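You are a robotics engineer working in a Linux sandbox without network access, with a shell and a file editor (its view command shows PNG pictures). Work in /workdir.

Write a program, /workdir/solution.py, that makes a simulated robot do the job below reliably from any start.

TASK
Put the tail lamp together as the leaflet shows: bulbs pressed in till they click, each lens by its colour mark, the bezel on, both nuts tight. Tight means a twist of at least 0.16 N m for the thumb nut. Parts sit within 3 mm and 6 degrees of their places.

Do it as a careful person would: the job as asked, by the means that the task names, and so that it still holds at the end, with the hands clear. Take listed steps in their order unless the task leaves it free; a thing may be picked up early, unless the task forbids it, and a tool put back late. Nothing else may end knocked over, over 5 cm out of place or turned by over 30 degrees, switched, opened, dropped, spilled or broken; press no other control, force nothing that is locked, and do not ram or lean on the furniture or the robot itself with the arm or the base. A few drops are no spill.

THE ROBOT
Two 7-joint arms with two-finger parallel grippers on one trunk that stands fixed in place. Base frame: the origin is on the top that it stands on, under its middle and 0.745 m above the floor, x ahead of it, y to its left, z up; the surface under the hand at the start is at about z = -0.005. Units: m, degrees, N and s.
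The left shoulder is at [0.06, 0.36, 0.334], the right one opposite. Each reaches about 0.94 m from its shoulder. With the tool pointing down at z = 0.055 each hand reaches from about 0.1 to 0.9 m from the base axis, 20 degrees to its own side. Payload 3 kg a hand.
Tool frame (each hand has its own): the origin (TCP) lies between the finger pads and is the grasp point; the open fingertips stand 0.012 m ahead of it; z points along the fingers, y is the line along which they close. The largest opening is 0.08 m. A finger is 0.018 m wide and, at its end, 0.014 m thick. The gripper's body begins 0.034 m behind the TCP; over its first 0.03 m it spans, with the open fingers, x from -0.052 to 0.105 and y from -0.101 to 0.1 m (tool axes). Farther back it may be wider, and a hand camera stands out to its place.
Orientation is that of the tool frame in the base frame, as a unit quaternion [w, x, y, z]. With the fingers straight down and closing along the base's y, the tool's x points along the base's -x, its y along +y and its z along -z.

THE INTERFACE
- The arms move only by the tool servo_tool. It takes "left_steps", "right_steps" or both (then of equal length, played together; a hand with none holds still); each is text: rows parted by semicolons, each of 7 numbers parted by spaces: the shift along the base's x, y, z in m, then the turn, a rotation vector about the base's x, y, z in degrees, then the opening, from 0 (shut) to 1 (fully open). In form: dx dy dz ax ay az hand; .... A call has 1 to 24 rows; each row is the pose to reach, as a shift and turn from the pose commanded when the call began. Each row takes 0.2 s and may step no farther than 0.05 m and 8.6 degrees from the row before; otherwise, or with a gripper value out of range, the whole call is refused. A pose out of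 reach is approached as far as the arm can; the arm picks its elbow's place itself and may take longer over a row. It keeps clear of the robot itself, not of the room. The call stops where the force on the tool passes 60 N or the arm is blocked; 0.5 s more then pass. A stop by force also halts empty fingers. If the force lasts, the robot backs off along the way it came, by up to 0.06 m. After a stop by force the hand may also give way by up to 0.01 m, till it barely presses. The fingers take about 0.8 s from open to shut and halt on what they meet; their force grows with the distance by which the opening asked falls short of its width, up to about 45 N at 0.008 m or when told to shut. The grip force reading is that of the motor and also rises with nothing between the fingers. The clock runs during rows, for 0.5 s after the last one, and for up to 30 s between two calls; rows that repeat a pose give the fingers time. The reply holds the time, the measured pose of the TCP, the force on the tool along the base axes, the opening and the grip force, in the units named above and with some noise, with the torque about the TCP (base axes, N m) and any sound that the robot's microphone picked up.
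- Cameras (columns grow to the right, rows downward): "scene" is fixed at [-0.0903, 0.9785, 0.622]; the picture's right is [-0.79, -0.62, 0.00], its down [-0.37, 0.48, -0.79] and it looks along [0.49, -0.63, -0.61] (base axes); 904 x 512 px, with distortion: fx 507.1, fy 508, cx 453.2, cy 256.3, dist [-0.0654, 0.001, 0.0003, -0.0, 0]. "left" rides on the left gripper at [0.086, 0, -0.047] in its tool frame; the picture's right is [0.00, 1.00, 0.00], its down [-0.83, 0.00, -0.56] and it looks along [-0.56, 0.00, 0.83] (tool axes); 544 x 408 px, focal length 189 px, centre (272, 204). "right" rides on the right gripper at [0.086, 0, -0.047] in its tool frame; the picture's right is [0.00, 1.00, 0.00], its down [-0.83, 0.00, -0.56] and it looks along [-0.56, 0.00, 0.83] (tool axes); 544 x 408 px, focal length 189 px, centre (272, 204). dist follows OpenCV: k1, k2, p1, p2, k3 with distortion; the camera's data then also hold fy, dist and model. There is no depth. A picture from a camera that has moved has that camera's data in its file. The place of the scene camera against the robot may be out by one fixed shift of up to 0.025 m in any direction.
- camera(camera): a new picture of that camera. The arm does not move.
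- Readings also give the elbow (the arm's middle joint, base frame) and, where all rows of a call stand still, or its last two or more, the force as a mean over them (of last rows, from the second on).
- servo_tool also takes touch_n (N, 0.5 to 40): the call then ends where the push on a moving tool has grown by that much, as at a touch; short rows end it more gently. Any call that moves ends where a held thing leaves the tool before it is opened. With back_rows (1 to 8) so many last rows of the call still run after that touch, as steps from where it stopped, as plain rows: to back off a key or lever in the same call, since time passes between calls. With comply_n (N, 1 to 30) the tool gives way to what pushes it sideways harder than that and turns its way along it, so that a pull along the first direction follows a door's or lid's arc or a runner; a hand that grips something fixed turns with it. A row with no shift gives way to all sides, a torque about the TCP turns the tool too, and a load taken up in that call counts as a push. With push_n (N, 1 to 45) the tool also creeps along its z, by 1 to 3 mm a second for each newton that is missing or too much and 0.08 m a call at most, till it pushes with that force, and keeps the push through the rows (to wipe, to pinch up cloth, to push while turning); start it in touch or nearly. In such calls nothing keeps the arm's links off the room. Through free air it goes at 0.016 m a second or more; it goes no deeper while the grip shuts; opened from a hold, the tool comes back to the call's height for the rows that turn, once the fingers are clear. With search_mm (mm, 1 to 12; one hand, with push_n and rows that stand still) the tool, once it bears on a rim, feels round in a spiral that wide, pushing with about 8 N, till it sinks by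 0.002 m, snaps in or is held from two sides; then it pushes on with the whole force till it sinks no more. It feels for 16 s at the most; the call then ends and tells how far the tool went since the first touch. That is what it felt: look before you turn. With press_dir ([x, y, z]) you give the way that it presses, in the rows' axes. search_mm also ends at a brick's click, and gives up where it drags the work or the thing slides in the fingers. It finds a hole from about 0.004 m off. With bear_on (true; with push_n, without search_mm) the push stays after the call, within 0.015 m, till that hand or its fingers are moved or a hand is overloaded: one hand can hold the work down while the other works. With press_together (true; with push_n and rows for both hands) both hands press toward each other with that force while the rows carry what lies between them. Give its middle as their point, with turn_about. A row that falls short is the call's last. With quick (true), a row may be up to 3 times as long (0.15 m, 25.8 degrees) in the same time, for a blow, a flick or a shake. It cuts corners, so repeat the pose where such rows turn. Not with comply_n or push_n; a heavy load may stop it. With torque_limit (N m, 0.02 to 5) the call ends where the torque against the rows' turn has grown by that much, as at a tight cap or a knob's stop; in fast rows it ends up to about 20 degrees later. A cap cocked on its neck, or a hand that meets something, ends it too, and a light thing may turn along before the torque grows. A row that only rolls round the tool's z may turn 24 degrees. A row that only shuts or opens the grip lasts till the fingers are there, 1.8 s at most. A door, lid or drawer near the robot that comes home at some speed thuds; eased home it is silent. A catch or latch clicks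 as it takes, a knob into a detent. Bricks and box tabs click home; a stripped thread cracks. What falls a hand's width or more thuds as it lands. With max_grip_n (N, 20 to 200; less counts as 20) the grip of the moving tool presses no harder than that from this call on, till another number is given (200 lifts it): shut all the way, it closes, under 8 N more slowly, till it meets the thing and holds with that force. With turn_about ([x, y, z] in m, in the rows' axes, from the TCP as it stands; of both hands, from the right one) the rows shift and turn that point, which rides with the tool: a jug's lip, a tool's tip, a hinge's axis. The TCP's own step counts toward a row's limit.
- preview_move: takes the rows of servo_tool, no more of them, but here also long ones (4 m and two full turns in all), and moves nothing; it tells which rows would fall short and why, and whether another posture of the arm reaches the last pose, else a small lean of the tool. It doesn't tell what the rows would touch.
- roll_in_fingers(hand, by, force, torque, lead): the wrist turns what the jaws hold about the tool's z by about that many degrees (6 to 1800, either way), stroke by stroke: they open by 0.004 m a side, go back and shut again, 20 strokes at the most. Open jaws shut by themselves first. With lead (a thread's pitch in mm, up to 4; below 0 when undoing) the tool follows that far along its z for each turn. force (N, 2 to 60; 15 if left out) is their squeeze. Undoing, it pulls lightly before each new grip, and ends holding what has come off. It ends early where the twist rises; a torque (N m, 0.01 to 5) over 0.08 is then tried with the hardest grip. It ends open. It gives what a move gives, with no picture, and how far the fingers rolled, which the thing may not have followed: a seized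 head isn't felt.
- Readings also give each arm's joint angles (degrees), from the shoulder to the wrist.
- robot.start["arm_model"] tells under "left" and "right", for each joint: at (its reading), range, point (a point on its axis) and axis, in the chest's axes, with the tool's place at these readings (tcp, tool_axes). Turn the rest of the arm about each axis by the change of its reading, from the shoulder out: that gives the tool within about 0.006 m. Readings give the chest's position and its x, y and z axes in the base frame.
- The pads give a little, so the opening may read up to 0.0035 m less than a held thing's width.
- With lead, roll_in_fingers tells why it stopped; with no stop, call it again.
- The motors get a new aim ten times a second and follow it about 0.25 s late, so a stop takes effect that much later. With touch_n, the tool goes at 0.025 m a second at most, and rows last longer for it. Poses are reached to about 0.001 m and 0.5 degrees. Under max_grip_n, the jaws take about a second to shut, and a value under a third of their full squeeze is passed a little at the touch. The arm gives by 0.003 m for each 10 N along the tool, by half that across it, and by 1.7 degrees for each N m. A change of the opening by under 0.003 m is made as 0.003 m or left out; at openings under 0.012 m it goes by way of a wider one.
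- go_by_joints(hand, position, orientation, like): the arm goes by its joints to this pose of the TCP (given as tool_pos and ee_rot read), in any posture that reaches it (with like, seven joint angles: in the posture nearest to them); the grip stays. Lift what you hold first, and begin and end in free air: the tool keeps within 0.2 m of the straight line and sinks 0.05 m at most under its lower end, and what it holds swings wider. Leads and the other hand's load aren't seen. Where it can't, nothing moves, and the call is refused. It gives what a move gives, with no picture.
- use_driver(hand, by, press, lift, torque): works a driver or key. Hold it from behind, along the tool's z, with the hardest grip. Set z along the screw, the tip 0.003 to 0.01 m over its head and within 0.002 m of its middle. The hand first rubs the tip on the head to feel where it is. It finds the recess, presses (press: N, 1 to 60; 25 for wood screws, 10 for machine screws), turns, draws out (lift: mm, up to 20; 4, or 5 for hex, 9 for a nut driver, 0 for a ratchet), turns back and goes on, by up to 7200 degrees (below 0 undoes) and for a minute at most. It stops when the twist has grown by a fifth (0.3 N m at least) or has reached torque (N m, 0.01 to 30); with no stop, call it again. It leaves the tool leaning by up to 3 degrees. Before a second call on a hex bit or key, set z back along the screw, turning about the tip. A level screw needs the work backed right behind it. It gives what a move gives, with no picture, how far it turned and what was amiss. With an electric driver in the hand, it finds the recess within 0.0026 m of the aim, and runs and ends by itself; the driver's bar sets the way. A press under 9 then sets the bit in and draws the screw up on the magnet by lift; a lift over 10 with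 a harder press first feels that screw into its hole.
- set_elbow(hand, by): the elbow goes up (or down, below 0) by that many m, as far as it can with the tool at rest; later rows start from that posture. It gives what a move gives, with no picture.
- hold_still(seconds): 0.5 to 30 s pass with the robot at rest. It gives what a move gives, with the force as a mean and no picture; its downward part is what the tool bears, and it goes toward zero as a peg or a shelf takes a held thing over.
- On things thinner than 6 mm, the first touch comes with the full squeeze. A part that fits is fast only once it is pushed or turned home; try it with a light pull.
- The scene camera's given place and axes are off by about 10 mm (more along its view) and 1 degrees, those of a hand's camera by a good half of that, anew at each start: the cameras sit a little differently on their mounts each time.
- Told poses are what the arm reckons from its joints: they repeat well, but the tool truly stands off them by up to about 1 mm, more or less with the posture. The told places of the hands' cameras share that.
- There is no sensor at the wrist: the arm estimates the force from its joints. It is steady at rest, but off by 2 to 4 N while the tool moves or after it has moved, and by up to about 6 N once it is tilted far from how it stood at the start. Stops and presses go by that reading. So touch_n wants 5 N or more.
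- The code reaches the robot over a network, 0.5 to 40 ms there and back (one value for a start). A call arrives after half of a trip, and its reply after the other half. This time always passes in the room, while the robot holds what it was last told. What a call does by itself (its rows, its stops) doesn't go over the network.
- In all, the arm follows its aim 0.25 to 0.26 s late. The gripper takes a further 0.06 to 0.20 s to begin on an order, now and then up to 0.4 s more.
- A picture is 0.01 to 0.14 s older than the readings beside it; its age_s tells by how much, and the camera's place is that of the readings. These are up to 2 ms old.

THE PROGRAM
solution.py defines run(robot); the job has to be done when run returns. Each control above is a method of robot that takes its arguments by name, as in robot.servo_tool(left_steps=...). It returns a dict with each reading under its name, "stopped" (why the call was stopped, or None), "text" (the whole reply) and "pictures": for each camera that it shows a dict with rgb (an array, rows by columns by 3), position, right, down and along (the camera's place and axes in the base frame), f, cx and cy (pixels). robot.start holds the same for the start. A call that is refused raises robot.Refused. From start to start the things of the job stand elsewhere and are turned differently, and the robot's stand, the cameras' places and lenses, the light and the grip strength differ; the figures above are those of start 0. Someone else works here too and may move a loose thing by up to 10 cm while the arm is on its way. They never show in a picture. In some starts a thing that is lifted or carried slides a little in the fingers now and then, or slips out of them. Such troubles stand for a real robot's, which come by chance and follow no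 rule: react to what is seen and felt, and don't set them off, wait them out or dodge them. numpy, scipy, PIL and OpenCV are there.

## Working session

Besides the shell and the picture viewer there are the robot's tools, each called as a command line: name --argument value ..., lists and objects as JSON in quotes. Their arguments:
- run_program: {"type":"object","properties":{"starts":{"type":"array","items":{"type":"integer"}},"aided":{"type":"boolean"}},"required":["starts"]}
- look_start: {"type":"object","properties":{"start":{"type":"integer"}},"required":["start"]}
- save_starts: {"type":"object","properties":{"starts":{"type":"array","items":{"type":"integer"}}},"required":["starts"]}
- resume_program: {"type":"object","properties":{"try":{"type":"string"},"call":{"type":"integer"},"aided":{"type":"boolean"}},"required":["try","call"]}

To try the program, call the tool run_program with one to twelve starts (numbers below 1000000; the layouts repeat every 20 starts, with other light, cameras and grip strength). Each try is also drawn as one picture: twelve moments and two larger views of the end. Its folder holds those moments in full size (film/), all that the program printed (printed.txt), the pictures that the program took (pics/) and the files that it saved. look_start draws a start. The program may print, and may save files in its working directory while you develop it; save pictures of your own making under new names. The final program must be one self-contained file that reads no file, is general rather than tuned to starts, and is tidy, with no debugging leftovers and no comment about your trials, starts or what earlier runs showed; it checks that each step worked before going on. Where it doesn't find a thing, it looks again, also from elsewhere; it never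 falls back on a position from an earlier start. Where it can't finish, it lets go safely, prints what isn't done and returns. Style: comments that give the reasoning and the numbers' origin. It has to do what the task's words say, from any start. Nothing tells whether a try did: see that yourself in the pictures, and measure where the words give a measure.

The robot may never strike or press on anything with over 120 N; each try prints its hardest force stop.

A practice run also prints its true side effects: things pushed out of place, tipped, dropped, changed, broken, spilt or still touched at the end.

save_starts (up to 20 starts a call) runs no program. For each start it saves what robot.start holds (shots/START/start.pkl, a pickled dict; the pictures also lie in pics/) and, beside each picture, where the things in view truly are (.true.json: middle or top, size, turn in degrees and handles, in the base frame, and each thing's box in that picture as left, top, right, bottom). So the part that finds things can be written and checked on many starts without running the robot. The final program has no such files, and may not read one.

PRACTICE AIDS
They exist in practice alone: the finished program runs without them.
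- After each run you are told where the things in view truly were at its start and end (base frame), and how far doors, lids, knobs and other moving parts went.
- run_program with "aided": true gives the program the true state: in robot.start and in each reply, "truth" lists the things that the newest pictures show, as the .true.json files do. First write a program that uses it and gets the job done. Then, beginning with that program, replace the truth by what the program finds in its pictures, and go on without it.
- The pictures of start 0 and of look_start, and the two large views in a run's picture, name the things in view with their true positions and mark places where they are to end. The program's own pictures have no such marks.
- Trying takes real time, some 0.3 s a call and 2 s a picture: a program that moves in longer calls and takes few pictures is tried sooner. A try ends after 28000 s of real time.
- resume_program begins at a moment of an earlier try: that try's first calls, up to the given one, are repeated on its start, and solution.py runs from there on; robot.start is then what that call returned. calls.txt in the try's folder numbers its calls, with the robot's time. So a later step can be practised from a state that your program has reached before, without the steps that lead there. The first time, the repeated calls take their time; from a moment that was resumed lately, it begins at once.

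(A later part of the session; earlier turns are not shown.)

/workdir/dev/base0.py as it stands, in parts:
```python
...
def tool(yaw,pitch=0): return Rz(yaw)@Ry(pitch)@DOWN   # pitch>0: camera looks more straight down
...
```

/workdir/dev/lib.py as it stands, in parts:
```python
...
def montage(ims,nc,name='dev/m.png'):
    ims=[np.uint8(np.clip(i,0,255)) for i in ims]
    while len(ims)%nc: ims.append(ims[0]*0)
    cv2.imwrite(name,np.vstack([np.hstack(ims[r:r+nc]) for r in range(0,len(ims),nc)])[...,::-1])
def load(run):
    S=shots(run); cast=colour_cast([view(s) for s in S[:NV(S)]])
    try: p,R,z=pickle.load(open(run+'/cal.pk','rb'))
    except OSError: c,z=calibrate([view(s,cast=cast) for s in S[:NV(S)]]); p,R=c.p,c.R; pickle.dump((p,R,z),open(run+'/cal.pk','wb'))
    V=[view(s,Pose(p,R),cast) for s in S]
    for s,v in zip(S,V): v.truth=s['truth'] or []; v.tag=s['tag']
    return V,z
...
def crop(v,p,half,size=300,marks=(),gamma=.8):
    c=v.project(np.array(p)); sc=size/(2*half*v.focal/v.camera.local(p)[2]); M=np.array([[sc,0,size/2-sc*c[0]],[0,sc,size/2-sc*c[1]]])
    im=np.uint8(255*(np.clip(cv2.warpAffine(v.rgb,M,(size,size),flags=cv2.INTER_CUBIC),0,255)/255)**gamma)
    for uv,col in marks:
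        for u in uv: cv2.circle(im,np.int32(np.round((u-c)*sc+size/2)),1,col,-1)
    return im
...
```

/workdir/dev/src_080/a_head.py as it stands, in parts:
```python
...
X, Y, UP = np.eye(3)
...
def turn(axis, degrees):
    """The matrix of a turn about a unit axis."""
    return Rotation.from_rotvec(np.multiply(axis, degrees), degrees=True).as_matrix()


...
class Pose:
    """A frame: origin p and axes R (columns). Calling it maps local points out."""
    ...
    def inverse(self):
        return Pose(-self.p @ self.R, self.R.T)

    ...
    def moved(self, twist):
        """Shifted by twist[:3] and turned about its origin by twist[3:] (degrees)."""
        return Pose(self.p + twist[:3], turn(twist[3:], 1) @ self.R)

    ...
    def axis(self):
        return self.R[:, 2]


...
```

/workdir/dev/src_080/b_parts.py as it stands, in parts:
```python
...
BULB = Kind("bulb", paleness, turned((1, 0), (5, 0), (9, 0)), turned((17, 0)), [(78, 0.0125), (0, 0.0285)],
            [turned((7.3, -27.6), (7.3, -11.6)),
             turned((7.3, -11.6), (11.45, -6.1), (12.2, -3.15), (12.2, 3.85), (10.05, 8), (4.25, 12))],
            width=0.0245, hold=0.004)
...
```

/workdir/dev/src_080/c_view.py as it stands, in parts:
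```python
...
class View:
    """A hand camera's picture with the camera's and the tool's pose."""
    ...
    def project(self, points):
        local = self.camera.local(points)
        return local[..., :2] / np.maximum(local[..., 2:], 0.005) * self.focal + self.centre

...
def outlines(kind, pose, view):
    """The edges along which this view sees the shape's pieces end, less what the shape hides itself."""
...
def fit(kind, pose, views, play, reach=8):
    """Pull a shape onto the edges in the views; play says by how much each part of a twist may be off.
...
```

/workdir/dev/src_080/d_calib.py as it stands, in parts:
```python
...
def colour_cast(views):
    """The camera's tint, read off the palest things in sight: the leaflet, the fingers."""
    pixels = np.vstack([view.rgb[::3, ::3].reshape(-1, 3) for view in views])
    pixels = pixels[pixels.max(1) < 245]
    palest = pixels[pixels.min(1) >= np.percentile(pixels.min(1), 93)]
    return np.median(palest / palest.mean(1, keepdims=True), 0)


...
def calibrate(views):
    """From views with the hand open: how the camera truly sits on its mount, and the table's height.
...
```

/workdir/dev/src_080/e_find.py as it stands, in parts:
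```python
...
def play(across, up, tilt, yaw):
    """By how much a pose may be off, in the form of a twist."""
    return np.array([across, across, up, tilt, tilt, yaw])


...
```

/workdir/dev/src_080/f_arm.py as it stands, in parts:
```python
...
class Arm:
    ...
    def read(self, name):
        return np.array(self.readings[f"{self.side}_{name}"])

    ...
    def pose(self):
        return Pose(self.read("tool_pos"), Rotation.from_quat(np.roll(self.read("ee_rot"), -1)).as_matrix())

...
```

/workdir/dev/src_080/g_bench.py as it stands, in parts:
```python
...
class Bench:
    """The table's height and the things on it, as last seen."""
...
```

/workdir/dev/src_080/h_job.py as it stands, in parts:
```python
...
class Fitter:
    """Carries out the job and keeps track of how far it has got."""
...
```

```bash
cd /workdir && cat src/b_parts.py; cat src/c_view.py; cat dev/lib.py; cat dev/t9.py; cat dev/build.sh dev/final.sh
```

```text
# ---------------------------------------------------------------- the hand's shape (tool frame)

# A finger's tip and its slanting shank, generously, with y counted from the pad's face.
FINGER = [np.array([[x, y, z] for x in (-0.011, 0.011) for y, z in outline]) for outline in (
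    [(-0.0015, 0.014), (0.016, 0.014), (-0.0015, -0.009), (0.016, -0.009)],
    [(0.006, -0.005), (0.017, -0.004), (0.013, -0.036), (0.029, -0.026), (0.029, -0.036)])]
PALM_EDGE = np.array([0.03, 0, -0.032])
WRIST = np.array([0, 0, -0.21])  # from the arm model
HAND_RADIUS = 0.115  # of palm and camera round the tool's axis


def clearance(tool, opening, points):
    """The least distance of these points from the hand, taken as boxes: fingertips, shanks, palm, camera."""
    # Back, front, half width and lower end of each, in mm, from the gripper's given sizes and its pictures.
    boxes = np.array([[-10, 10, 15, 12], [-11, 11, 27, -8], [-33, 33, 101, -34], [-52, 105, 30, -34]]) / 1000
    boxes[:2, 2] += opening / 2
    back, front, side, bottom = boxes.T[..., None]
    x, y, z = tool.local(points).T
    beyond = np.array([np.maximum(back - x, x - front), abs(y) - side, z - bottom])
    return np.min(np.linalg.norm(np.maximum(beyond, 0), axis=0) + np.minimum(beyond.max(0), 0))


# The edges that the camera sees of the open hand's dark pads, eight points on each.
PAD_EDGES = np.vstack([line_edge(*np.multiply(ends, [1, side, 1]) / 1000, 8) for side in (-1, 1) for ends in (
    [(9.44, 41, 8.93), (9.44, 48.84, 8.93)], [(9.44, 48.84, 5), (9.44, 48.84, -4)],
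    [(8.4, 48.84, -5.03), (-8.4, 48.84, -5.03)], [(-9.44, 48.84, -5.03), (-9.44, 41, -5.03)],
    [(-9.44, 40.44, -4), (-9.44, 40.44, 1)])])


# ---------------------------------------------------------------- the things' shapes, measured in close-ups

def turned(*profile, x=0.0):
    """A convex solid of revolution from pairs of radius and height in mm."""
    return np.vstack([circle(radius / 1000, z / 1000, x) for radius, z in profile])


def block(half_x, half_y, bottom, top):
    return np.vstack([frame_edge(half_x, half_y, z)[:, :3] for z in (bottom, top)])


def paleness(rgb):
    """In ratios, so that a white part stands out from the tray in the shade too."""
    return np.log(rgb.min(-1) + 15)


def blueness(rgb):
    """Tells the body from the green mat."""
    return np.clip(4 * np.log((rgb[..., 2] + 10) / (rgb[..., 1] + 10)), -1, 1)


def paperiness(rgb):
    """1 for what is bright and has next to no colour."""
    return np.clip(2.5 - 15 * np.ptp(rgb, axis=-1) / (rgb.max(-1) + 20), 0, 1) * np.clip(rgb.min(-1) / 60 - 1, 0, 1)


def hue_between(low, high):
    """Makes a measure of how strongly a colour has a hue in this range, where red is 0 and yellow 60."""
    def likeness(rgb):
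        red, green, blue = np.moveaxis(rgb, -1, 0)
        hue = np.degrees(np.arctan2(np.sqrt(3) * (green - blue), 2 * red - green - blue))
        return np.clip(np.minimum(hue - low, high - hue) / 6 + 0.5, 0, 1) * np.ptp(rgb, axis=-1) / (rgb.max(-1) + 20)
    return likeness


@dataclass(eq=False)
class Kind:
    """A kind of thing. Its z axis is up when it is mounted."""
    name: str
    likeness: object     # tells its colour from the ground's
    inside: np.ndarray   # seen from above: points that have that colour,
    outside: np.ndarray  # and points beside them that have not
    rests: list          # the ways it can lie: the tilt of its axis, its origin's height over the ground
    pieces: list         # convex solids, from its foot to its top
    edges: np.ndarray = field(default_factory=NO_EDGES.copy)       # further edges, seen from its top
    foot_edges: np.ndarray = field(default_factory=NO_EDGES.copy)  # and from its foot
    width: float = 0.0   # between the pads
    hold: float = 0.0    # the TCP's height over its origin: the fingertips stay off what it stands on
    waist: float = 0.0   # where along its axis to take it when it has toppled
    yaws: tuple = (0,)   # the turns in which to look for it

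    @property
    def is_round(self):
        return len(self.yaws) == 1

    @property
    def outline(self):
        """What to fit on the table: a bulb's base mirrors the tray or is hidden, so it is left out."""
        return replace(self, pieces=self.pieces[1:]) if self is BULB else self

    @property
    def sole(self):
        """Points just within the rim of its foot."""
        return self.pieces[0] * [0.9, 0.9, 1]

    @property
    def solids(self):
        """The room that it takes. Beads along its face stand for a shape that has no convex pieces."""
        return self.pieces or [turned((4, -8), (4, 0))[::6] + point for point in self.inside]


SOCKETS, STUDS = (-0.056, 0.0, 0.056), (-0.108, 0.108)  # along the body and the bezel
MARKS = np.array([[x, -0.0395, 0.0085] for x in SOCKETS])  # the colour marks on the body's flange
TRAY_FLOOR = 0.004  # above the table
BULB_BASE, NUT_NECK = 0.0148, 0.0142  # diameters

BULB = Kind("bulb", paleness, turned((1, 0), (5, 0), (9, 0)), turned((17, 0)), [(78, 0.0125), (0, 0.0285)],
            [turned((7.3, -27.6), (7.3, -11.6)),
             turned((7.3, -11.6), (11.45, -6.1), (12.2, -3.15), (12.2, 3.85), (10.05, 8), (4.25, 12))],
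            width=0.0245, hold=0.004)
# A lens is held low, with the pads on its wall: they can catch on the edge under the dome.
LENSES = [Kind(f"{colour} lens", likeness, turned((3, 8), (11, 8), (18, 8)), turned((31, 8)),
               [(0, 0.024), (95, 0.0238), (180, 0.024)],
               [turned((26, -23.9), (26, -21.9)), turned((22.9, -21.9), (22.9, 10.15), (19, 18.3), (9.65, 23.4))],
               foot_edges=circle_edge(0.0205, -0.0239), width=0.046, hold=-0.001, waist=-0.005)
          for colour, likeness in (("white", paleness), ("red", hue_between(-25, 13)), ("orange", hue_between(14, 48)))]
NUT = Kind("thumb nut", hue_between(29, 75), turned((5.5, 3), (8, 3)), turned((16, 3)),
           # Upright, on its side, on its head, on the edges of head and neck, leaning on a tray's rim.
           [(0, 0.009), (90, 0.0112), (180, 0.009), (56, 0.011), (146, 0.014)],
           [turned((7.1, -9.15), (7.1, -3)), turned((11.25, -3), (11.25, 9.15))],
           *(circle_edge(0.00295, z, count=10) for z in (0.00915, -0.00915)), width=0.0226, hold=0.0075, waist=0.003)

BEZEL_RIM = np.vstack([circle_edge(0.0295, 0.004, x) for x in SOCKETS])
BEZEL_ENDS = np.vstack([circle_edge(0.011, 0.004, x, 16) for x in STUDS])
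BEZEL = Kind("bezel", paleness,
             np.vstack([turned((26.5, 4), x=x) for x in SOCKETS]
                       + [circle(0.007, 0.004, share * x, 14) for x in STUDS for share in (0.84, 0.89, 1)]),
             np.vstack([turned((19, 4), (34, 4), x=x) for x in SOCKETS] + [turned((16, 4), x=x) for x in STUDS]),
             [(0, 0.011)], [],
             np.vstack([BEZEL_RIM[abs(BEZEL_RIM[:, 1]) > 0.013], BEZEL_ENDS[abs(BEZEL_ENDS[:, 0]) > 0.107]]
                       + [circle_edge(0.0235, 0.004, x) for x in SOCKETS]
                       + [circle_edge(0.0035, 0.004, x, 12) for x in STUDS]
                       + [line_edge((x, y, 0.004), (0.8 * x, y, 0.004), 6) for x in STUDS for y in (-0.011, 0.011)]),
             width=0.0575, hold=0.002, yaws=range(-90, 90, 3))
BODY = Kind("lamp body", blueness,  # its flange, which no part covers
            np.vstack([np.linspace([-0.122, y, 0.008], [0.122, y, 0.008]) for y in (-0.043, -0.038, 0.038, 0.043)]),
            frame_edge(0.137, 0.057, 0.008)[:, :3], [(0, 0)],
            [block(0.1278, 0.0478, 0.002, 0.008), block(0.121, 0.0305, 0.01, 0.0157)]
            + [turned((18.6, 23.5), x=x) for x in SOCKETS]
            + [turned((8.2, 19.3), x=x) for x in STUDS] + [turned((2.8, 19), (2.8, 37.4), x=x) for x in STUDS],
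            np.vstack([circle_edge(radius, z, x, 20)
                       for x in SOCKETS for radius, z in ((0.0077, 0.028), (0.0165, 0.0232))]
                      + [line_edge(mark + (x, -0.005, 0), mark + (x, 0.005, 0), 8)
                         for mark in MARKS for x in (-0.0142, 0.0142)]),
            width=0.0625, hold=0.0245, yaws=range(-90, 90, 3))
# An A3 sheet that leans back along its x axis; the origin is the middle of its foot.
LEAFLET = Kind("leaflet", paperiness, np.linspace([0.008, -0.205, 0], [0.008, 0.205, 0], 60),
               np.vstack([np.linspace([-0.008, -0.21, 0], [-0.008, 0.21, 0], 60)]
                         + [np.linspace([0.005, side * 0.218, 0], [0.005, side * 0.24, 0], 10) for side in (-1, 1)]),
               [(0, 0)],
               [np.vstack([np.linspace([0, y, 0.003], [0.14, y, 0.265], 25) for y in np.linspace(-0.21, 0.21, 29)])],
               yaws=range(-40, 40, 2))
# The trays' rims and the rings for the bulbs matter only because a finger could land on them.
TRAYS = [Kind("tray", lambda rgb: 1.0 - is_mat(rgb), frame_edge(x - 0.006, y - 0.006, 0.01)[:, :3],
              frame_edge(x + 0.006, y + 0.006, 0.01)[:, :3], [(0, 0)], [block(x, y, 0.004, 0.014)],
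              frame_edge(x - 0.004, y - 0.004, 0.014), yaws=range(-90, 90, 3))
         for x, y in ((0.145, 0.135), (0.14, 0.085))]
RING = Kind("ring", paleness, turned((9.8, 0)), turned((15, 0), (4, 0)), [(0, 0.01)],
            [turned((11.8, 0))], circle_edge(0.008, 0, count=12))

# ---------------------------------------------------------------- pictures

def sample(image, uv):
    """Interpolated pixel values at uv (any shape that ends in 2)."""
    flat = np.clip(uv.reshape(-1, 2), -1000, 2000).astype(np.float32)
    count = len(flat)
    flat = np.resize(flat, (count // 1024 + 1, 1024, 2))  # remap takes no side longer than 32767
    values = cv2.remap(image, flat, None, cv2.INTER_LINEAR, borderMode=cv2.BORDER_REPLICATE)
    return values.reshape(-1, *image.shape[2:])[:count].reshape(uv.shape[:-1] + image.shape[2:])


def is_mat(rgb):
    """The cutting mat is a bluish green."""
    red, green, blue = np.moveaxis(rgb, -1, 0)
    return (green > 1.12 * red + 2) & (green > 0.93 * blue)


class View:
    """A hand camera's picture with the camera's and the tool's pose."""

    def __init__(self, picture, tool, gap, correction, cast):
        self.rgb = cv2.GaussianBlur(np.float32(picture["rgb"] / cast), (0, 0), 0.7)
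        self.told = Pose(picture["position"], np.c_[picture["right"], picture["down"], picture["along"]])
        self.focal = picture["f"]
        # The told centre counts from the picture's corner, indices from a pixel's middle.
        self.centre = np.array([picture["cx"], picture["cy"]]) - 0.5
        self.tool, self.gap = tool, gap
        self.correct(correction)

    def correct(self, correction):
        """Place the camera, and mask the picture's border and the hand itself."""
        self.camera = self.told * correction
        self.clear = np.zeros(self.rgb.shape[:2], np.uint8)
        self.clear[3:-3, 3:-3] = 1
        self.hide([self.tool((finger + Y * self.gap / 2) * [1, side, 1]) for side in (-1, 1) for finger in FINGER])
        self.clear[int(self.project(self.tool(PALM_EDGE))[1]):] = 0

    def hide(self, convex_pieces):
        for points in convex_pieces:
            ahead = points[self.camera.local(points)[:, 2] > 0.01]
            if len(ahead):
                outline = cv2.convexHull(np.int32(self.project(ahead).round()))
                cv2.fillConvexPoly(self.clear, outline, 0)
                cv2.polylines(self.clear, [outline], True, 0, 3)

    def without(self, things):
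        """The same view with these things masked."""
        view = copy.copy(self)
        view.clear = self.clear.copy()
        view.hide([thing.pose(solid) for thing in things for solid in thing.kind.solids])
        return view

    def project(self, points):
        local = self.camera.local(points)
        return local[..., :2] / np.maximum(local[..., 2:], 0.005) * self.focal + self.centre

    def shows(self, uv):
        """Which of these pixels are not masked."""
        return sample(self.clear, uv) > 0

    def sees_foot(self, pose):
        return pose.local(self.camera.p)[2] < 0

    def on_level(self, uv, z):
        """Where the rays through these pixels meet the height z."""
        rays = np.c_[(uv - self.centre) / self.focal, np.ones(len(uv))] @ self.camera.R.T
        return self.camera.p + rays * ((z - self.camera.p[2]) / np.minimum(rays[:, 2:], -1e-3))

    def trace(self, pose, edge):
        """The rows of an edge that are in sight, with their pixels and their normals in the picture."""
        uv = self.project(pose(edge[:, :3]))
        along = unit(self.project(pose(edge[:, :3] + 1e-4 * edge[:, 3:])) - uv)
        seen = self.shows(uv)
        return edge[seen], uv[seen], along[seen, ::-1] * [1, -1]


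def colour_steps(image, uv, normals, reach):
    """Along each pixel's normal, every half pixel: the contrast of a step in colour there, and its exact offset."""
    steps = np.arange(-reach - 1, reach + 1.1, 0.5)
    lines = uv[:, None] + steps[:, None] * normals[:, None]
    along = normals[:, None, ::-1] * [1, -1]
    colours = sample(image, np.stack([lines - along, lines, lines + along])).mean(0)
    change = colours[:, 2:] - colours[:, :-2]
    # A change of hue counts threefold: shadows hardly make one.
    grey = change.mean(2, keepdims=True)
    slope = np.linalg.norm(grey + 3 * (change - grey), axis=2) / (colours.mean((1, 2))[:, None] + 40)
    before, middle, after = slope[:, :-2], slope[:, 1:-1], slope[:, 2:]
    to_crest = 0.25 * (after - before) / np.maximum(2 * middle - before - after, 1e-9)
    return middle * ((middle >= before) & (middle > after)), steps[2:-2] + np.clip(to_crest, -0.25, 0.25)


def clarity(contrast):
    """From 0 for the pictures' grain to 1 for a plain edge."""
    return np.clip(contrast / 0.08 - 0.25, 0, 1)


def find_edges(image, uv, normals, reach):
    """For each pixel: how far along its normal the nearest clear step in colour lies, and its clarity."""
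    contrasts, offsets = colour_steps(image, uv, normals, reach)
    best = np.arange(len(uv)), np.argmax(contrasts * np.exp(-(offsets / reach) ** 2), 1)
    return offsets[best], clarity(contrasts[best])


def outlines(kind, pose, view):
    """The edges along which this view sees the shape's pieces end, less what the shape hides itself."""
    edges = [NO_EDGES]
    for piece in kind.pieces[::-1 if view.sees_foot(pose) else 1]:
        uv = np.float32(view.project(pose(piece)))
        hull = cv2.convexHull(uv, returnPoints=False).ravel()
        loop = np.r_[hull, hull[0]]
        sides = np.diff(uv[loop], axis=0)
        outward = unit(sides)[:, ::-1] * [1, -1]
        limits = (uv[hull] * outward).sum(1) + 1
        edges = [edge[(view.project(pose(edge[:, :3])) @ outward.T > limits).any(1)] for edge in edges]
        run = np.r_[0, np.cumsum(np.linalg.norm(sides, axis=1))]
        stations = np.linspace(0, run[-1], int(np.clip(4 * np.sqrt(run[-1]), 12, 150)), endpoint=False)
        before, at, after = (np.transpose([np.interp((stations + ahead) % run[-1], run, c) for c in piece[loop].T])
                             for ahead in (-0.5, 0, 0.5))
        edges.append(np.c_[at, unit(after - before)])
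    return np.vstack(edges)


def probe(kind, pose, views, play, measure, reach):
    """Measure across the shape's edges in all views. First comes how far each part of the play moves each edge."""
    found = []
    for view in views:
        on_face = kind.foot_edges if view.sees_foot(pose) else kind.edges
        edge, uv, normals = view.trace(pose, np.vstack([on_face, outlines(kind, pose, view)]))
        if len(edge) > 5:
            slopes = [100 * ((view.project(pose.moved(nudge)(edge[:, :3])) - uv) * normals).sum(1)
                      for nudge in np.diag(play) / 100]
            found.append((np.transpose(slopes), *measure(view.rgb, uv, normals, reach)))
    return [np.concatenate(column) for column in zip(*found)] or (np.zeros((1, 6)), np.zeros(1), np.zeros(1))


# A fixed cloud of trial steps, denser toward its first one, which is no step at all.
SCATTER = np.random.default_rng(0).normal(size=(400, 6)) * np.linspace(0, 1, 400)[:, None] ** 0.25


def fit(kind, pose, views, play, reach=8):
    """Pull a shape onto the edges in the views; play says by how much each part of a twist may be off.

    Returns the pose and the share of the shape's edges that the pictures bear out.
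    """
    first, step = pose, np.zeros(6)
    # A search over the whole play comes first, or the shape may lock on to a neighbouring edge.
    slopes, contrasts, _ = probe(kind, pose, views, play, colour_steps, reach)
    if not slopes.any():
        return pose, 0.0
    rewards = np.pad(ndimage.gaussian_filter1d(clarity(contrasts), 2, mode="constant"), ((0, 0), (1, 1)))
    for spread in (0.8, 0.3, 0.1):
        trials = step + spread * SCATTER
        cells = np.int32(np.clip(2 * (trials @ slopes.T + reach) + 1.5, 0, 4 * reach + 2))
        step = trials[np.argmax(rewards[np.arange(len(slopes)), cells].mean(1) - 0.002 * (trials ** 2).sum(1))]
    # Then least squares, in which edges more than a pixel or two off count for little, with the play as a prior.
    for reach in (2, 1.5, 1.5):
        pose = pose.moved(step * play)
        slopes, offsets, strengths = probe(kind, pose, views, play, find_edges, reach)
        used, step = first.twist_to(pose) / play, np.zeros(6)
        for tolerance in (2, 1, 1):
            weights = strengths / (1 + ((offsets - slopes @ step) / tolerance) ** 2) ** 2
            step = np.linalg.solve(slopes.T * weights @ slopes + np.eye(6), slopes.T * weights @ offsets - used)
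    return pose.moved(step * play), np.mean(strengths * np.exp(-(offsets - slopes @ step) ** 2))
import glob,pickle,sys,time,json
for _f in sorted(glob.glob('/workdir/src/[a-z]_*.py')): exec(compile(open(_f).read(),_f,'exec'))
np.set_printoptions(suppress=True,precision=3,linewidth=200)
def shots(run):
    out=[]; f=open(run+'/shots.pk','rb')
    while True:
        try: s=pickle.load(f)
        except Exception: return out
        s['rgb']=cv2.imdecode(s['rgb'],1); out.append(s)
def view(s,corr=Pose(),cast=1): return View(s,Pose(*s['pose']),s['gap'],corr,cast)
def montage(ims,nc,name='dev/m.png'):
    ims=[np.uint8(np.clip(i,0,255)) for i in ims]
    while len(ims)%nc: ims.append(ims[0]*0)
    cv2.imwrite(name,np.vstack([np.hstack(ims[r:r+nc]) for r in range(0,len(ims),nc)])[...,::-1])
def load(run):
    S=shots(run); cast=colour_cast([view(s) for s in S[:NV(S)]])
    try: p,R,z=pickle.load(open(run+'/cal.pk','rb'))
    except OSError: c,z=calibrate([view(s,cast=cast) for s in S[:NV(S)]]); p,R=c.p,c.R; pickle.dump((p,R,z),open(run+'/cal.pk','wb'))
    V=[view(s,Pose(p,R),cast) for s in S]
    for s,v in zip(S,V): v.truth=s['truth'] or []; v.tag=s['tag']
    return V,z
def true(v,name): return [t for t in v.truth if name in t['name']]
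def crop(v,p,half,size=300,marks=(),gamma=.8):
    c=v.project(np.array(p)); sc=size/(2*half*v.focal/v.camera.local(p)[2]); M=np.array([[sc,0,size/2-sc*c[0]],[0,sc,size/2-sc*c[1]]])
    im=np.uint8(255*(np.clip(cv2.warpAffine(v.rgb,M,(size,size),flags=cv2.INTER_CUBIC),0,255)/255)**gamma)
    for uv,col in marks:
        for u in uv: cv2.circle(im,np.int32(np.round((u-c)*sc+size/2)),1,col,-1)
    return im
def NV(S): return 7 if S[6]['pose'][0][2]>.2 else 6
def tours(V):
    n=7 if V[6].tool.p[2]>.2 else 6; high=[i for i,v in enumerate(V) if v.tool.p[2]>.2]
    return [V[i:i+n] for i in high if abs(heading(V[i].tool.p-COLUMN)-62)<8 and i+n-1 in high]
exec(open('dev/lib.py').read())
import re
def truth(t): pass
run='runs/076_start334'; V,z=load(run); S=shots(run); cast=colour_cast([view(s) for s in S[:7]]); p,R,_=pickle.load(open(run+'/cal.pk','rb'))
mount=V[0].tool.inverse()*V[0].told
def pv(n,gap=.0386):
    f=f'runs/075_start334/pics/{n}_left'; j=json.load(open(f+'.json')); j['rgb']=cv2.imread(f+'.png')[...,::-1]
    told=Pose(j['position'],np.c_[j['right'],j['down'],j['along']]); return View(j,told*mount.inverse(),gap,Pose(p,R),cast)
class Rb: start=pickle.load(open(glob.glob('shots/*/start.pkl')[0],'rb'))
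f=Fitter(Rb); b=f.bench=Bench(z)
with contextlib.redirect_stdout(None): b.update(V[:7])
b.mounted=f.to_do()[:8]; ims=[]
for tour,hi,lo in (((680,683,686,689,692,695,698),703,711),((717,720,723,726,729,732,735),740,747),((753,756,759,762,765,768,771),776,782)):
    b.update([pv(n) for n in tour]); t=b.loose[0]
    if t.has_toppled: b.reconsider(t,pv(hi))
    print(t.pose.p,t.tilt,z)
    for n in (hi,lo):
        v=pv(n)
        for tilt in (.2,8):
            pose,s=fit(NUT,t.pose,[v],play(.004,.0002,tilt,2)); print(n,tilt,round(s,2),pose.p*1e3,angle_between(pose.axis,UP))
            ims.append(crop(v,pose.p,.025,220,[(v.project(pose(np.vstack([outlines(NUT,pose,v),NUT.foot_edges])[:,:3])),(0,255,0))]))
        t.pose=pose
montage(ims,4)
#!/bin/bash
# dev build: sources + hooks
cd /workdir; cat src/*.py dev/hook.py $@ > solution.py; python dev/names.py solution.py
#!/bin/bash
# final build: no hooks, no debug lines
cd /workdir; cat src/*.py | grep -v '# dbg$' > solution.py; python dev/names.py solution.py u; python -m py_compile solution.py; wc solution.py
```

```bash
cd /workdir && cat dev/hook.py; cat runs/081_start344/pics/168_left.json; ls runs/081_start344/pics | head; cat dev/sub.py; cat src/d_calib.py | head -80
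```

```text
# ---- dev hooks
import sys,pickle,time
np.set_printoptions(suppress=True,precision=4,linewidth=200)
SHOTS=[]; TRUTH={}
class Spy:
    def __init__(s,robot): s._r=robot; s.start=robot.start; s.Refused=robot.Refused; s.n=0; s.last=robot.start; s.log=open('log.txt','w',buffering=1); s.f=open('shots.pk','wb'); s.k=0
    def __getattr__(s,name):
        def call(**kw):
            h=kw.get('hand') or ('right' if 'right_steps' in kw else 'left'); s.n+=1
            short={k:(v if not k.endswith('steps') else '%dx[%s]'%(v.count(';')+1,' '.join('%g'%round(float(a),4 if i<3 else 2) for i,a in enumerate(v.split(';')[-1].split())))) for k,v in kw.items() if k not in('orientation','hand')}
            short=' '.join(f"{k[:6]}={np.round(v,3).tolist() if isinstance(v,list) else v}" for k,v in short.items())
            try: r=getattr(s._r,name)(**kw)
            except s.Refused as e: print(f'#{s.n} REFUSED',name,short,e,file=s.log); raise
            if name=='camera':
                c=kw['camera']; pic=dict(r['pictures'][c]); q=s.last[c+'_ee_rot']
                pic.update(pose=(np.array(s.last[c+'_tool_pos']),Rotation.from_quat([*q[1:],q[0]]).as_matrix()),gap=s.last[c+'_finger_gap'],truth=r.get('truth'),h=c,tag=f'#{s.n}')
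                pic['rgb']=cv2.imencode('.png',pic['rgb'],[16,1])[1]; pickle.dump(pic,s.f); s.f.flush(); TRUTH['now']=r.get('truth')
                print(f'#{s.n} shot {s.k}',file=s.log); s.k+=1
            else:
                s.last=r
                if name!='hold_still' or r.get('heard'):
                    extra=[l for l in r['text'].split('\n') if not l.startswith(('left_','right_','chest','time_s','truth','stopped','left joints allow','right joints allow'))]
                    print(f"#{s.n} t{r['time_s']} {name[:5]} {h[0]} {short} -> {r[h+'_tool_pos']} F{r[h+'_wrist_force']} Tz{r[h+'_torque'][2]} g{r[h+'_finger_gap']}/{r[h+'_finger_force']} q{np.round(r[h+'_joint angles']).astype(int).tolist()}".replace(', ',' '),(r['stopped'] or '')[:60],' '.join(extra)[:260],file=s.log)
            return r
        return call
_run=run
def run(robot):
    spy=Spy(robot); out=sys.stdout; sys.stdout=spy.log; t=time.process_time()
    try: _run(spy)
    finally: sys.stdout=out; print('calls',spy.n,'shots',spy.k,'cpu',round(time.process_time()-t))
def truth(thing):
    T=[t for t in TRUTH.get('now') or [] if thing.kind.name in t['name']]
    if T:
        c=thing.pose({BULB:[0,0,-.008],BODY:[0,0,.019]}.get(thing.kind,[0,0,0])); t=min(T,key=lambda t:np.linalg.norm(t['centre']-c))
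        print('    truth',t['name'],t['centre'],'err',((c-t['centre'])*1e3).round(1),'tilt',t['tilt'],round(thing.tilt,1),'yaw',t['yaw'],round(heading(thing.pose.R[:,0]),1))
{"position": [0.3767, 0.2423, 0.162], "right": [0.7811, -0.6244, -0.0028], "down": [-0.5146, -0.6463, 0.5635], "along": [-0.3537, -0.4386, -0.8262], "f": 188.7, "cx": 272.0, "cy": 204.0, "age_s": 0.047}000_left.json
000_left.png
000_right.json
000_right.png
000_scene.json
000_scene.png
008_left.json
008_left.png
012_left.json
012_left.png
def sub(f,a,b):
    import glob
    f=glob.glob(f'/workdir/src/{f}_*.py')[0] if len(f)==1 else f
    s=open(f).read(); assert s.count(a)==1,(f,a,s.count(a)); open(f,'w').write(s.replace(a,b))

def between(f,a,b,new):
    import glob
    f=glob.glob(f'/workdir/src/{f}_*.py')[0]; s=open(f).read(); i=s.index(a); j=s.index(b,i); open(f,'w').write(s[:i]+new+s[j:])


# ---------------------------------------------------------------- calibration

GRID = 0.05  # the cutting mat's squares


def colour_cast(views):
    """The camera's tint, read off the palest things in sight: the leaflet, the fingers."""
    pixels = np.vstack([view.rgb[::3, ::3].reshape(-1, 3) for view in views])
    pixels = pixels[pixels.max(1) < 245]
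    palest = pixels[pixels.min(1) >= np.percentile(pixels.min(1), 93)]
    return np.median(palest / palest.mean(1, keepdims=True), 0)


def grid_pixels(view):
    """Pixels on the middle of the mat's pale lines, and the heading of the line at each."""
    mat = cv2.erode(is_mat(cv2.blur(view.rgb, (5, 5))) & view.clear, np.ones((9, 9)))
    grey = np.log(view.rgb.mean(2) + 10)
    # A line is a ridge of brightness, some 3 pixels wide; the second derivatives give its sharpness and direction.
    du, dv, duu, duv, dvv = (ndimage.gaussian_filter(grey, 1.5, order)
                             for order in ((0, 1), (1, 0), (0, 2), (1, 1), (2, 0)))
    bend = np.maximum(np.hypot((duu - dvv) / 2, duv) - (duu + dvv) / 2, 1e-9)
    angle = np.arctan2(2 * duv, duu - dvv) / 2
    to_crest = (dv * np.cos(angle) - du * np.sin(angle)) / bend
    found = np.nonzero(mat & (bend > 0.003) & (abs(to_crest) < 0.5))
    along = np.c_[np.cos(angle[found]), np.sin(angle[found])]
    uv = np.transpose(found[::-1]) + along[:, ::-1] * [-1, 1] * to_crest[found][:, None]
    places = view.on_level(uv, 0)
    near = flat_distance(places, view.camera.p) < 0.35  # farther off, the lines blur
    return uv[near], heading((view.on_level(uv + along, 0) - places)[near].T)


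def calibrate(views):
    """From views with the hand open: how the camera truly sits on its mount, and the table's height.

    The finger pads fix its place against the tool; the mat's grid fixes its tilt and the height.
    """
    mounts = [view.tool.inverse() * view.told for view in views]
    mount = mounts[0].moved(np.mean([mounts[0].twist_to(other) for other in mounts], 0))
    # In the mean picture the fingers stay sharp while the room behind them fades.
    hand = copy.copy(views[0])
    hand.rgb, hand.camera, hand.clear = np.mean([view.rgb for view in views], 0), mount, np.ones_like(hand.clear)
    _, _, normals = hand.trace(Pose(), PAD_EDGES)
    shifts = np.mgrid[-16:17, -16:17, -20:21:2].reshape(3, -1).T / 1000  # three times the mount's given error
    uv = hand.project(PAD_EDGES[:, :3] - (shifts @ mount.R.T)[:, None])
    grey = np.log(hand.rgb.mean(2) + 10)
    steps = sample(grey, uv + 1.5 * normals) - sample(grey, uv - 1.5 * normals)
    best = np.argmax(np.sqrt(abs(steps.reshape(len(uv), -1, 8).mean(2))).sum(1))
    pad_pixels = uv[best] + normals * find_edges(hand.rgb, uv[best], normals, 3)[0][:, None]

    lines = [grid_pixels(view) for view in views]
    grid_yaw = np.angle(sum(np.exp(4j * np.radians(headings)).sum() for _, headings in lines), deg=True) / 4
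    families = {quarter: [uv[abs(wrap(2 * (headings - grid_yaw - quarter))) < 20] for uv, headings in lines]
                for quarter in (0, 90)}

    def misfit(values):  # in pixels
        correction, (table, yaw, roll) = Pose().moved(values[:6]), values[6:]
        hand.camera = Pose(R=turn(UP, roll)) * mount * correction  # the last joint's reading is a little off
        errors = [2 * ((hand.project(PAD_EDGES[:, :3]) - pad_pixels) * normals).sum(1)] * 20  # they count most
        for view in views:
            view.camera = view.told * correction
        for quarter, family in families.items():
            places = np.vstack([view.on_level(pixels, table) for view, pixels in zip(views, family)])
            phases = np.exp(2j * np.pi / GRID * places @ turn(UP, yaw + quarter) @ Y)
            errors.append(np.angle(phases * phases.sum().conj()) * GRID / (2 * np.pi) * hand.focal / hand.told.p[2])
        return np.concatenate(errors)

    values = np.r_[shifts[best], 0, 0, 0, -0.005, grid_yaw, 0]
    for tolerance in (2, 0.3):
        values = least_squares(misfit, values, loss="cauchy", f_scale=tolerance, x_scale="jac", max_nfev=25).x
    if np.median(abs(misfit(values))) > 0.8:  # a true fit leaves a fraction of a pixel
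        raise Setback("the camera could not be calibrated")
    return Pose().moved(values[:6]), values[6]
```

save_starts --starts '[344,350,325]'

```text
shots/344: start.pkl, pics/000_scene.true.json, pics/000_right.true.json, pics/000_left.true.json
shots/350: start.pkl, pics/000_scene.true.json, pics/000_right.true.json, pics/000_left.true.json
shots/325: start.pkl, pics/000_scene.true.json, pics/000_right.true.json, pics/000_left.true.json
```

```bash
cd /workdir && cat > dev/pv.py <<'EOF'
exec(open('dev/lib.py').read())
import re
def truth(t): pass
def setup(run,start,tour):
    global Rb,mount,cast,corr,z,RUN
    RUN=run
    class Rb: start=None
    Rb.start=pickle.load(open(f'shots/{start}/start.pkl','rb'))
    f=Fitter(Rb); p=Rb.start['pictures']['left']
    mount=f.left.pose.inverse()*Pose(p['position'],np.c_[p['right'],p['down'],p['along']])
    cast,corr=1,Pose()
    cast=colour_cast([pv(n,.08) for n in tour])
    try: p,R,z=pickle.load(open(run+'/cal.pk','rb')); corr=Pose(p,R)
    except OSError:
        corr,z=calibrate([pv(n,.08) for n in tour]); pickle.dump((corr.p,corr.R,z),open(run+'/cal.pk','wb'))
    f.bench=Bench(z); return f
def pv(n,gap):
    f=f'{RUN}/pics/{n:03d}_left'; j=json.load(open(f+'.json')); j['rgb']=cv2.imread(f+'.png')[...,::-1]
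    told=Pose(j['position'],np.c_[j['right'],j['down'],j['along']]); return View(j,told*mount.inverse(),gap,corr,cast)
EOF
cat > dev/t10.py <<'EOF'
exec(open('dev/pv.py').read())
f=setup('runs/081_start344',344,(8,12,15,19,22,26,29)); b=f.bench
print(z); ims=[]
for n in (126,132,152,168,171,258,274,277):
    v=pv(n,.023); print(n,v.tool.p,v.tool.R[:,2])
    ims.append(crop(v,v.tool([0,0,.008]),.03,360))
montage(ims,4)
EOF
python dev/t10.py
```

```text
-0.0068191015149933285
126 [0.304 0.535 0.113] [-0.004 -0.003 -1.   ]
132 [0.31  0.536 0.043] [-0.004 -0.003 -1.   ]
152 [0.36 0.05 0.24] [-0.001  0.    -1.   ]
168 [0.322 0.175 0.116] [-0.004 -0.002 -1.   ]
171 [0.323 0.176 0.06 ] [-0.037 -0.033 -0.999]
258 [0.36  0.05  0.241] [-0.005 -0.004 -1.   ]
274 [0.322 0.175 0.115] [-0.005 -0.003 -1.   ]
277 [0.323 0.174 0.062] [ 0.019 -0.017 -1.   ]
```

View /workdir/dev/m.png

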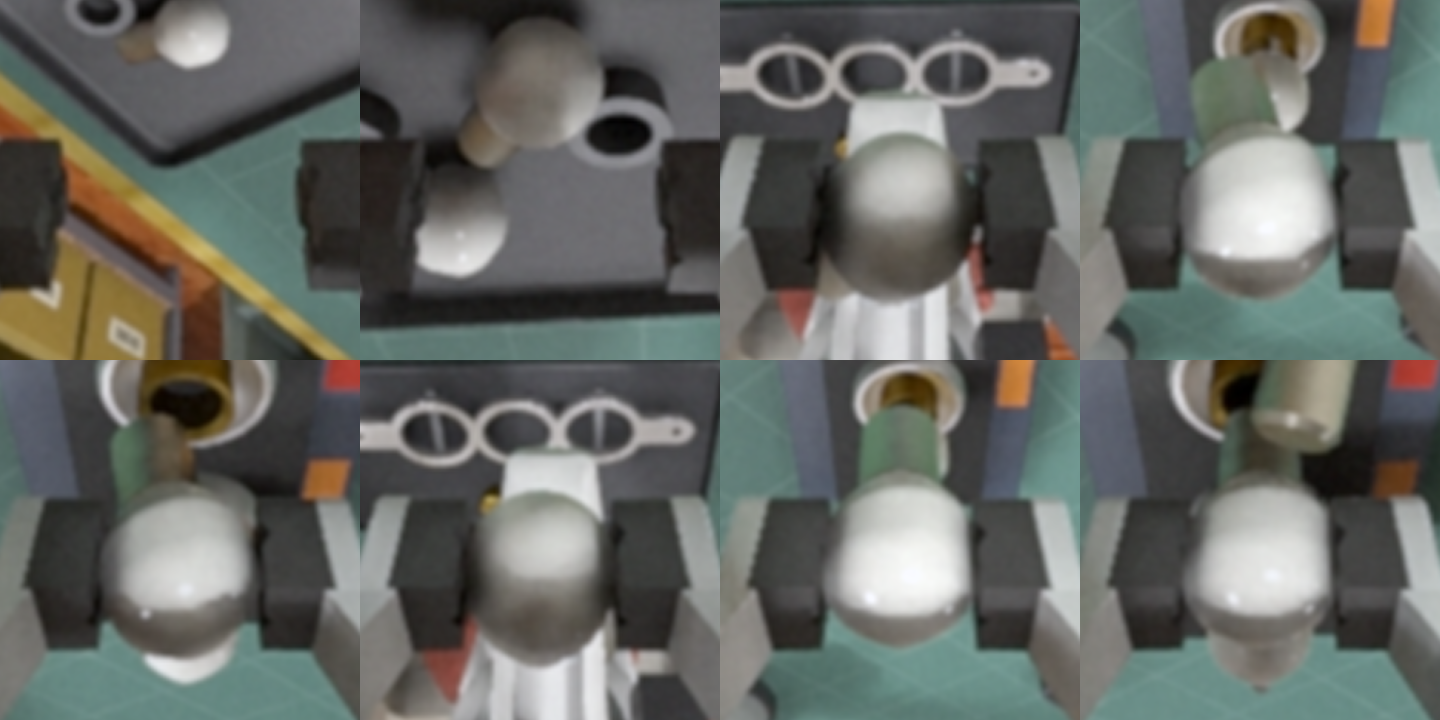

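```bash
cd /workdir && cat > dev/t10.py <<'EOF'
exec(open('dev/pv.py').read())
f=setup('runs/081_start344',344,(8,12,15,19,22,26,29)); b=f.bench
ims=[]; nominal=Pose(BULB.hold * UP, turn(Y, 180))
for n in (92,96,168,171,274,277,306,309):
    v=pv(n,.0235)
    for tilt in (-24,-12,0,12,24):
        t=time.process_time()
        pose,s=fit(BULB,v.tool*nominal.moved(np.r_[0,0,0,tilt,0,0]),[v],play(.001,.002,6,1)); h=v.tool.inverse()*pose
        print(n,tilt,round(s,2),h.p*1e3,np.degrees(h.axis[:2]).round(1),round(time.process_time()-t,2))
        if n in (168,171,306): ims.append(crop(v,v.tool([0,0,.008]),.03,280,[(v.project(pose(outlines(BULB,pose,v)[:,:3])),(0,255,0))]))
montage(ims,5)
EOF
python dev/t10.py
```

```text
92 -24 0.46 [ 0.496 -0.011  5.109] [ -1.6 -22. ] 0.01
92 -12 0.52 [ 0.478 -0.247  5.023] [  0.5 -11.8] 0.0
92 0 0.69 [ 0.461 -0.036  5.001] [1.7 0.3] 0.0
92 12 0.72 [0.494 0.086 4.969] [2.4 0.7] 0.0
92 24 0.45 [0.3   0.126 5.127] [-3.  24.7] 0.0
96 -24 0.59 [ 0.388 -0.331  5.309] [  6.6 -20.8] 0.0
96 -12 0.62 [0.452 0.011 5.198] [ 2.2 -7.4] 0.0
96 0 0.87 [0.59  0.016 5.06 ] [ 1.3 -0.4] 0.0
96 12 0.61 [0.525 0.281 5.135] [2.9 7.8] 0.0
96 24 0.48 [0.208 0.278 5.387] [-1.7 24.4] 0.0
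168 -24 0.55 [ 0.025 -0.477  2.992] [  0.5 -21. ] 0.0
168 -12 0.48 [-0.315 -0.7    3.01 ] [  2.4 -13.6] 0.0
168 0 0.54 [-0.544 -0.264  3.12 ] [-3.4 -0.6] 0.0
168 12 0.88 [-0.806 -0.101  3.316] [-1.3 14. ] 0.0
168 24 0.88 [-0.853 -0.041  3.346] [-1.4 14.3] 0.0
171 -24 0.52 [ 0.091 -0.428  3.09 ] [  1.3 -23.4] 0.0
171 -12 0.63 [ 0.091 -0.913  2.942] [ 8.  -5.5] 0.0
171 0 0.48 [-0.474 -0.712  3.152] [ 2.  -0.6] 0.0
171 12 0.84 [-0.441 -0.207  3.216] [-0.8 13.8] 0.0
171 24 0.84 [-0.491 -0.16   3.249] [-0.8 14.1] 0.0
274 -24 0.54 [ 0.105 -0.059  4.918] [ -4.5 -21.2] 0.0
274 -12 0.57 [-0.028 -0.309  4.804] [ 0.9 -9.8] 0.0
274 0 0.91 [ 0.186 -0.042  4.689] [-0.2  1.2] 0.0
274 12 0.56 [-0.185  0.154  4.973] [-2.  15.5] 0.0
274 24 0.53 [0.07  0.403 4.842] [ 6.2 21.7] 0.0
277 -24 0.43 [-0.379  0.082  2.761] [ -0.2 -23.9] 0.0
277 -12 0.57 [-0.199 -0.711  5.332] [ 2.5 -8.5] 0.0
277 0 0.65 [ 0.133 -0.148  4.748] [0.5 1.5] 0.0
277 12 0.49 [ 0.009 -0.147  5.083] [ 1.  11.2] 0.0
277 24 0.5 [ 0.131 -0.345  5.32 ] [-0.7 24.6] 0.0
306 -24 0.44 [ 0.324 -0.161  5.522] [  1.6 -27.3] 0.0
306 -12 0.54 [ 0.194 -0.411  4.949] [ -2.3 -12. ] 0.0
306 0 0.5 [0.379 0.645 5.805] [ 3.1 -9.8] 0.0
306 12 0.56 [-0.19  -0.18   5.708] [7.8 9.9] 0.0
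306 24 0.39 [-0.047  0.133  5.219] [-5.5 24.8] 0.0
309 -24 0.48 [-0.156 -0.563  5.885] [  0.8 -28.2] 0.01
309 -12 0.47 [ 0.04  -0.073  5.548] [ 1.5 -8. ] 0.0
309 0 0.49 [-0.027  0.042  5.831] [7.4 6.9] 0.0
309 12 0.56 [-0.243  0.293  6.013] [ 5.4 19.6] 0.0
309 24 0.58 [-0.409  0.713  6.023] [ 2.8 20.7] 0.0
```

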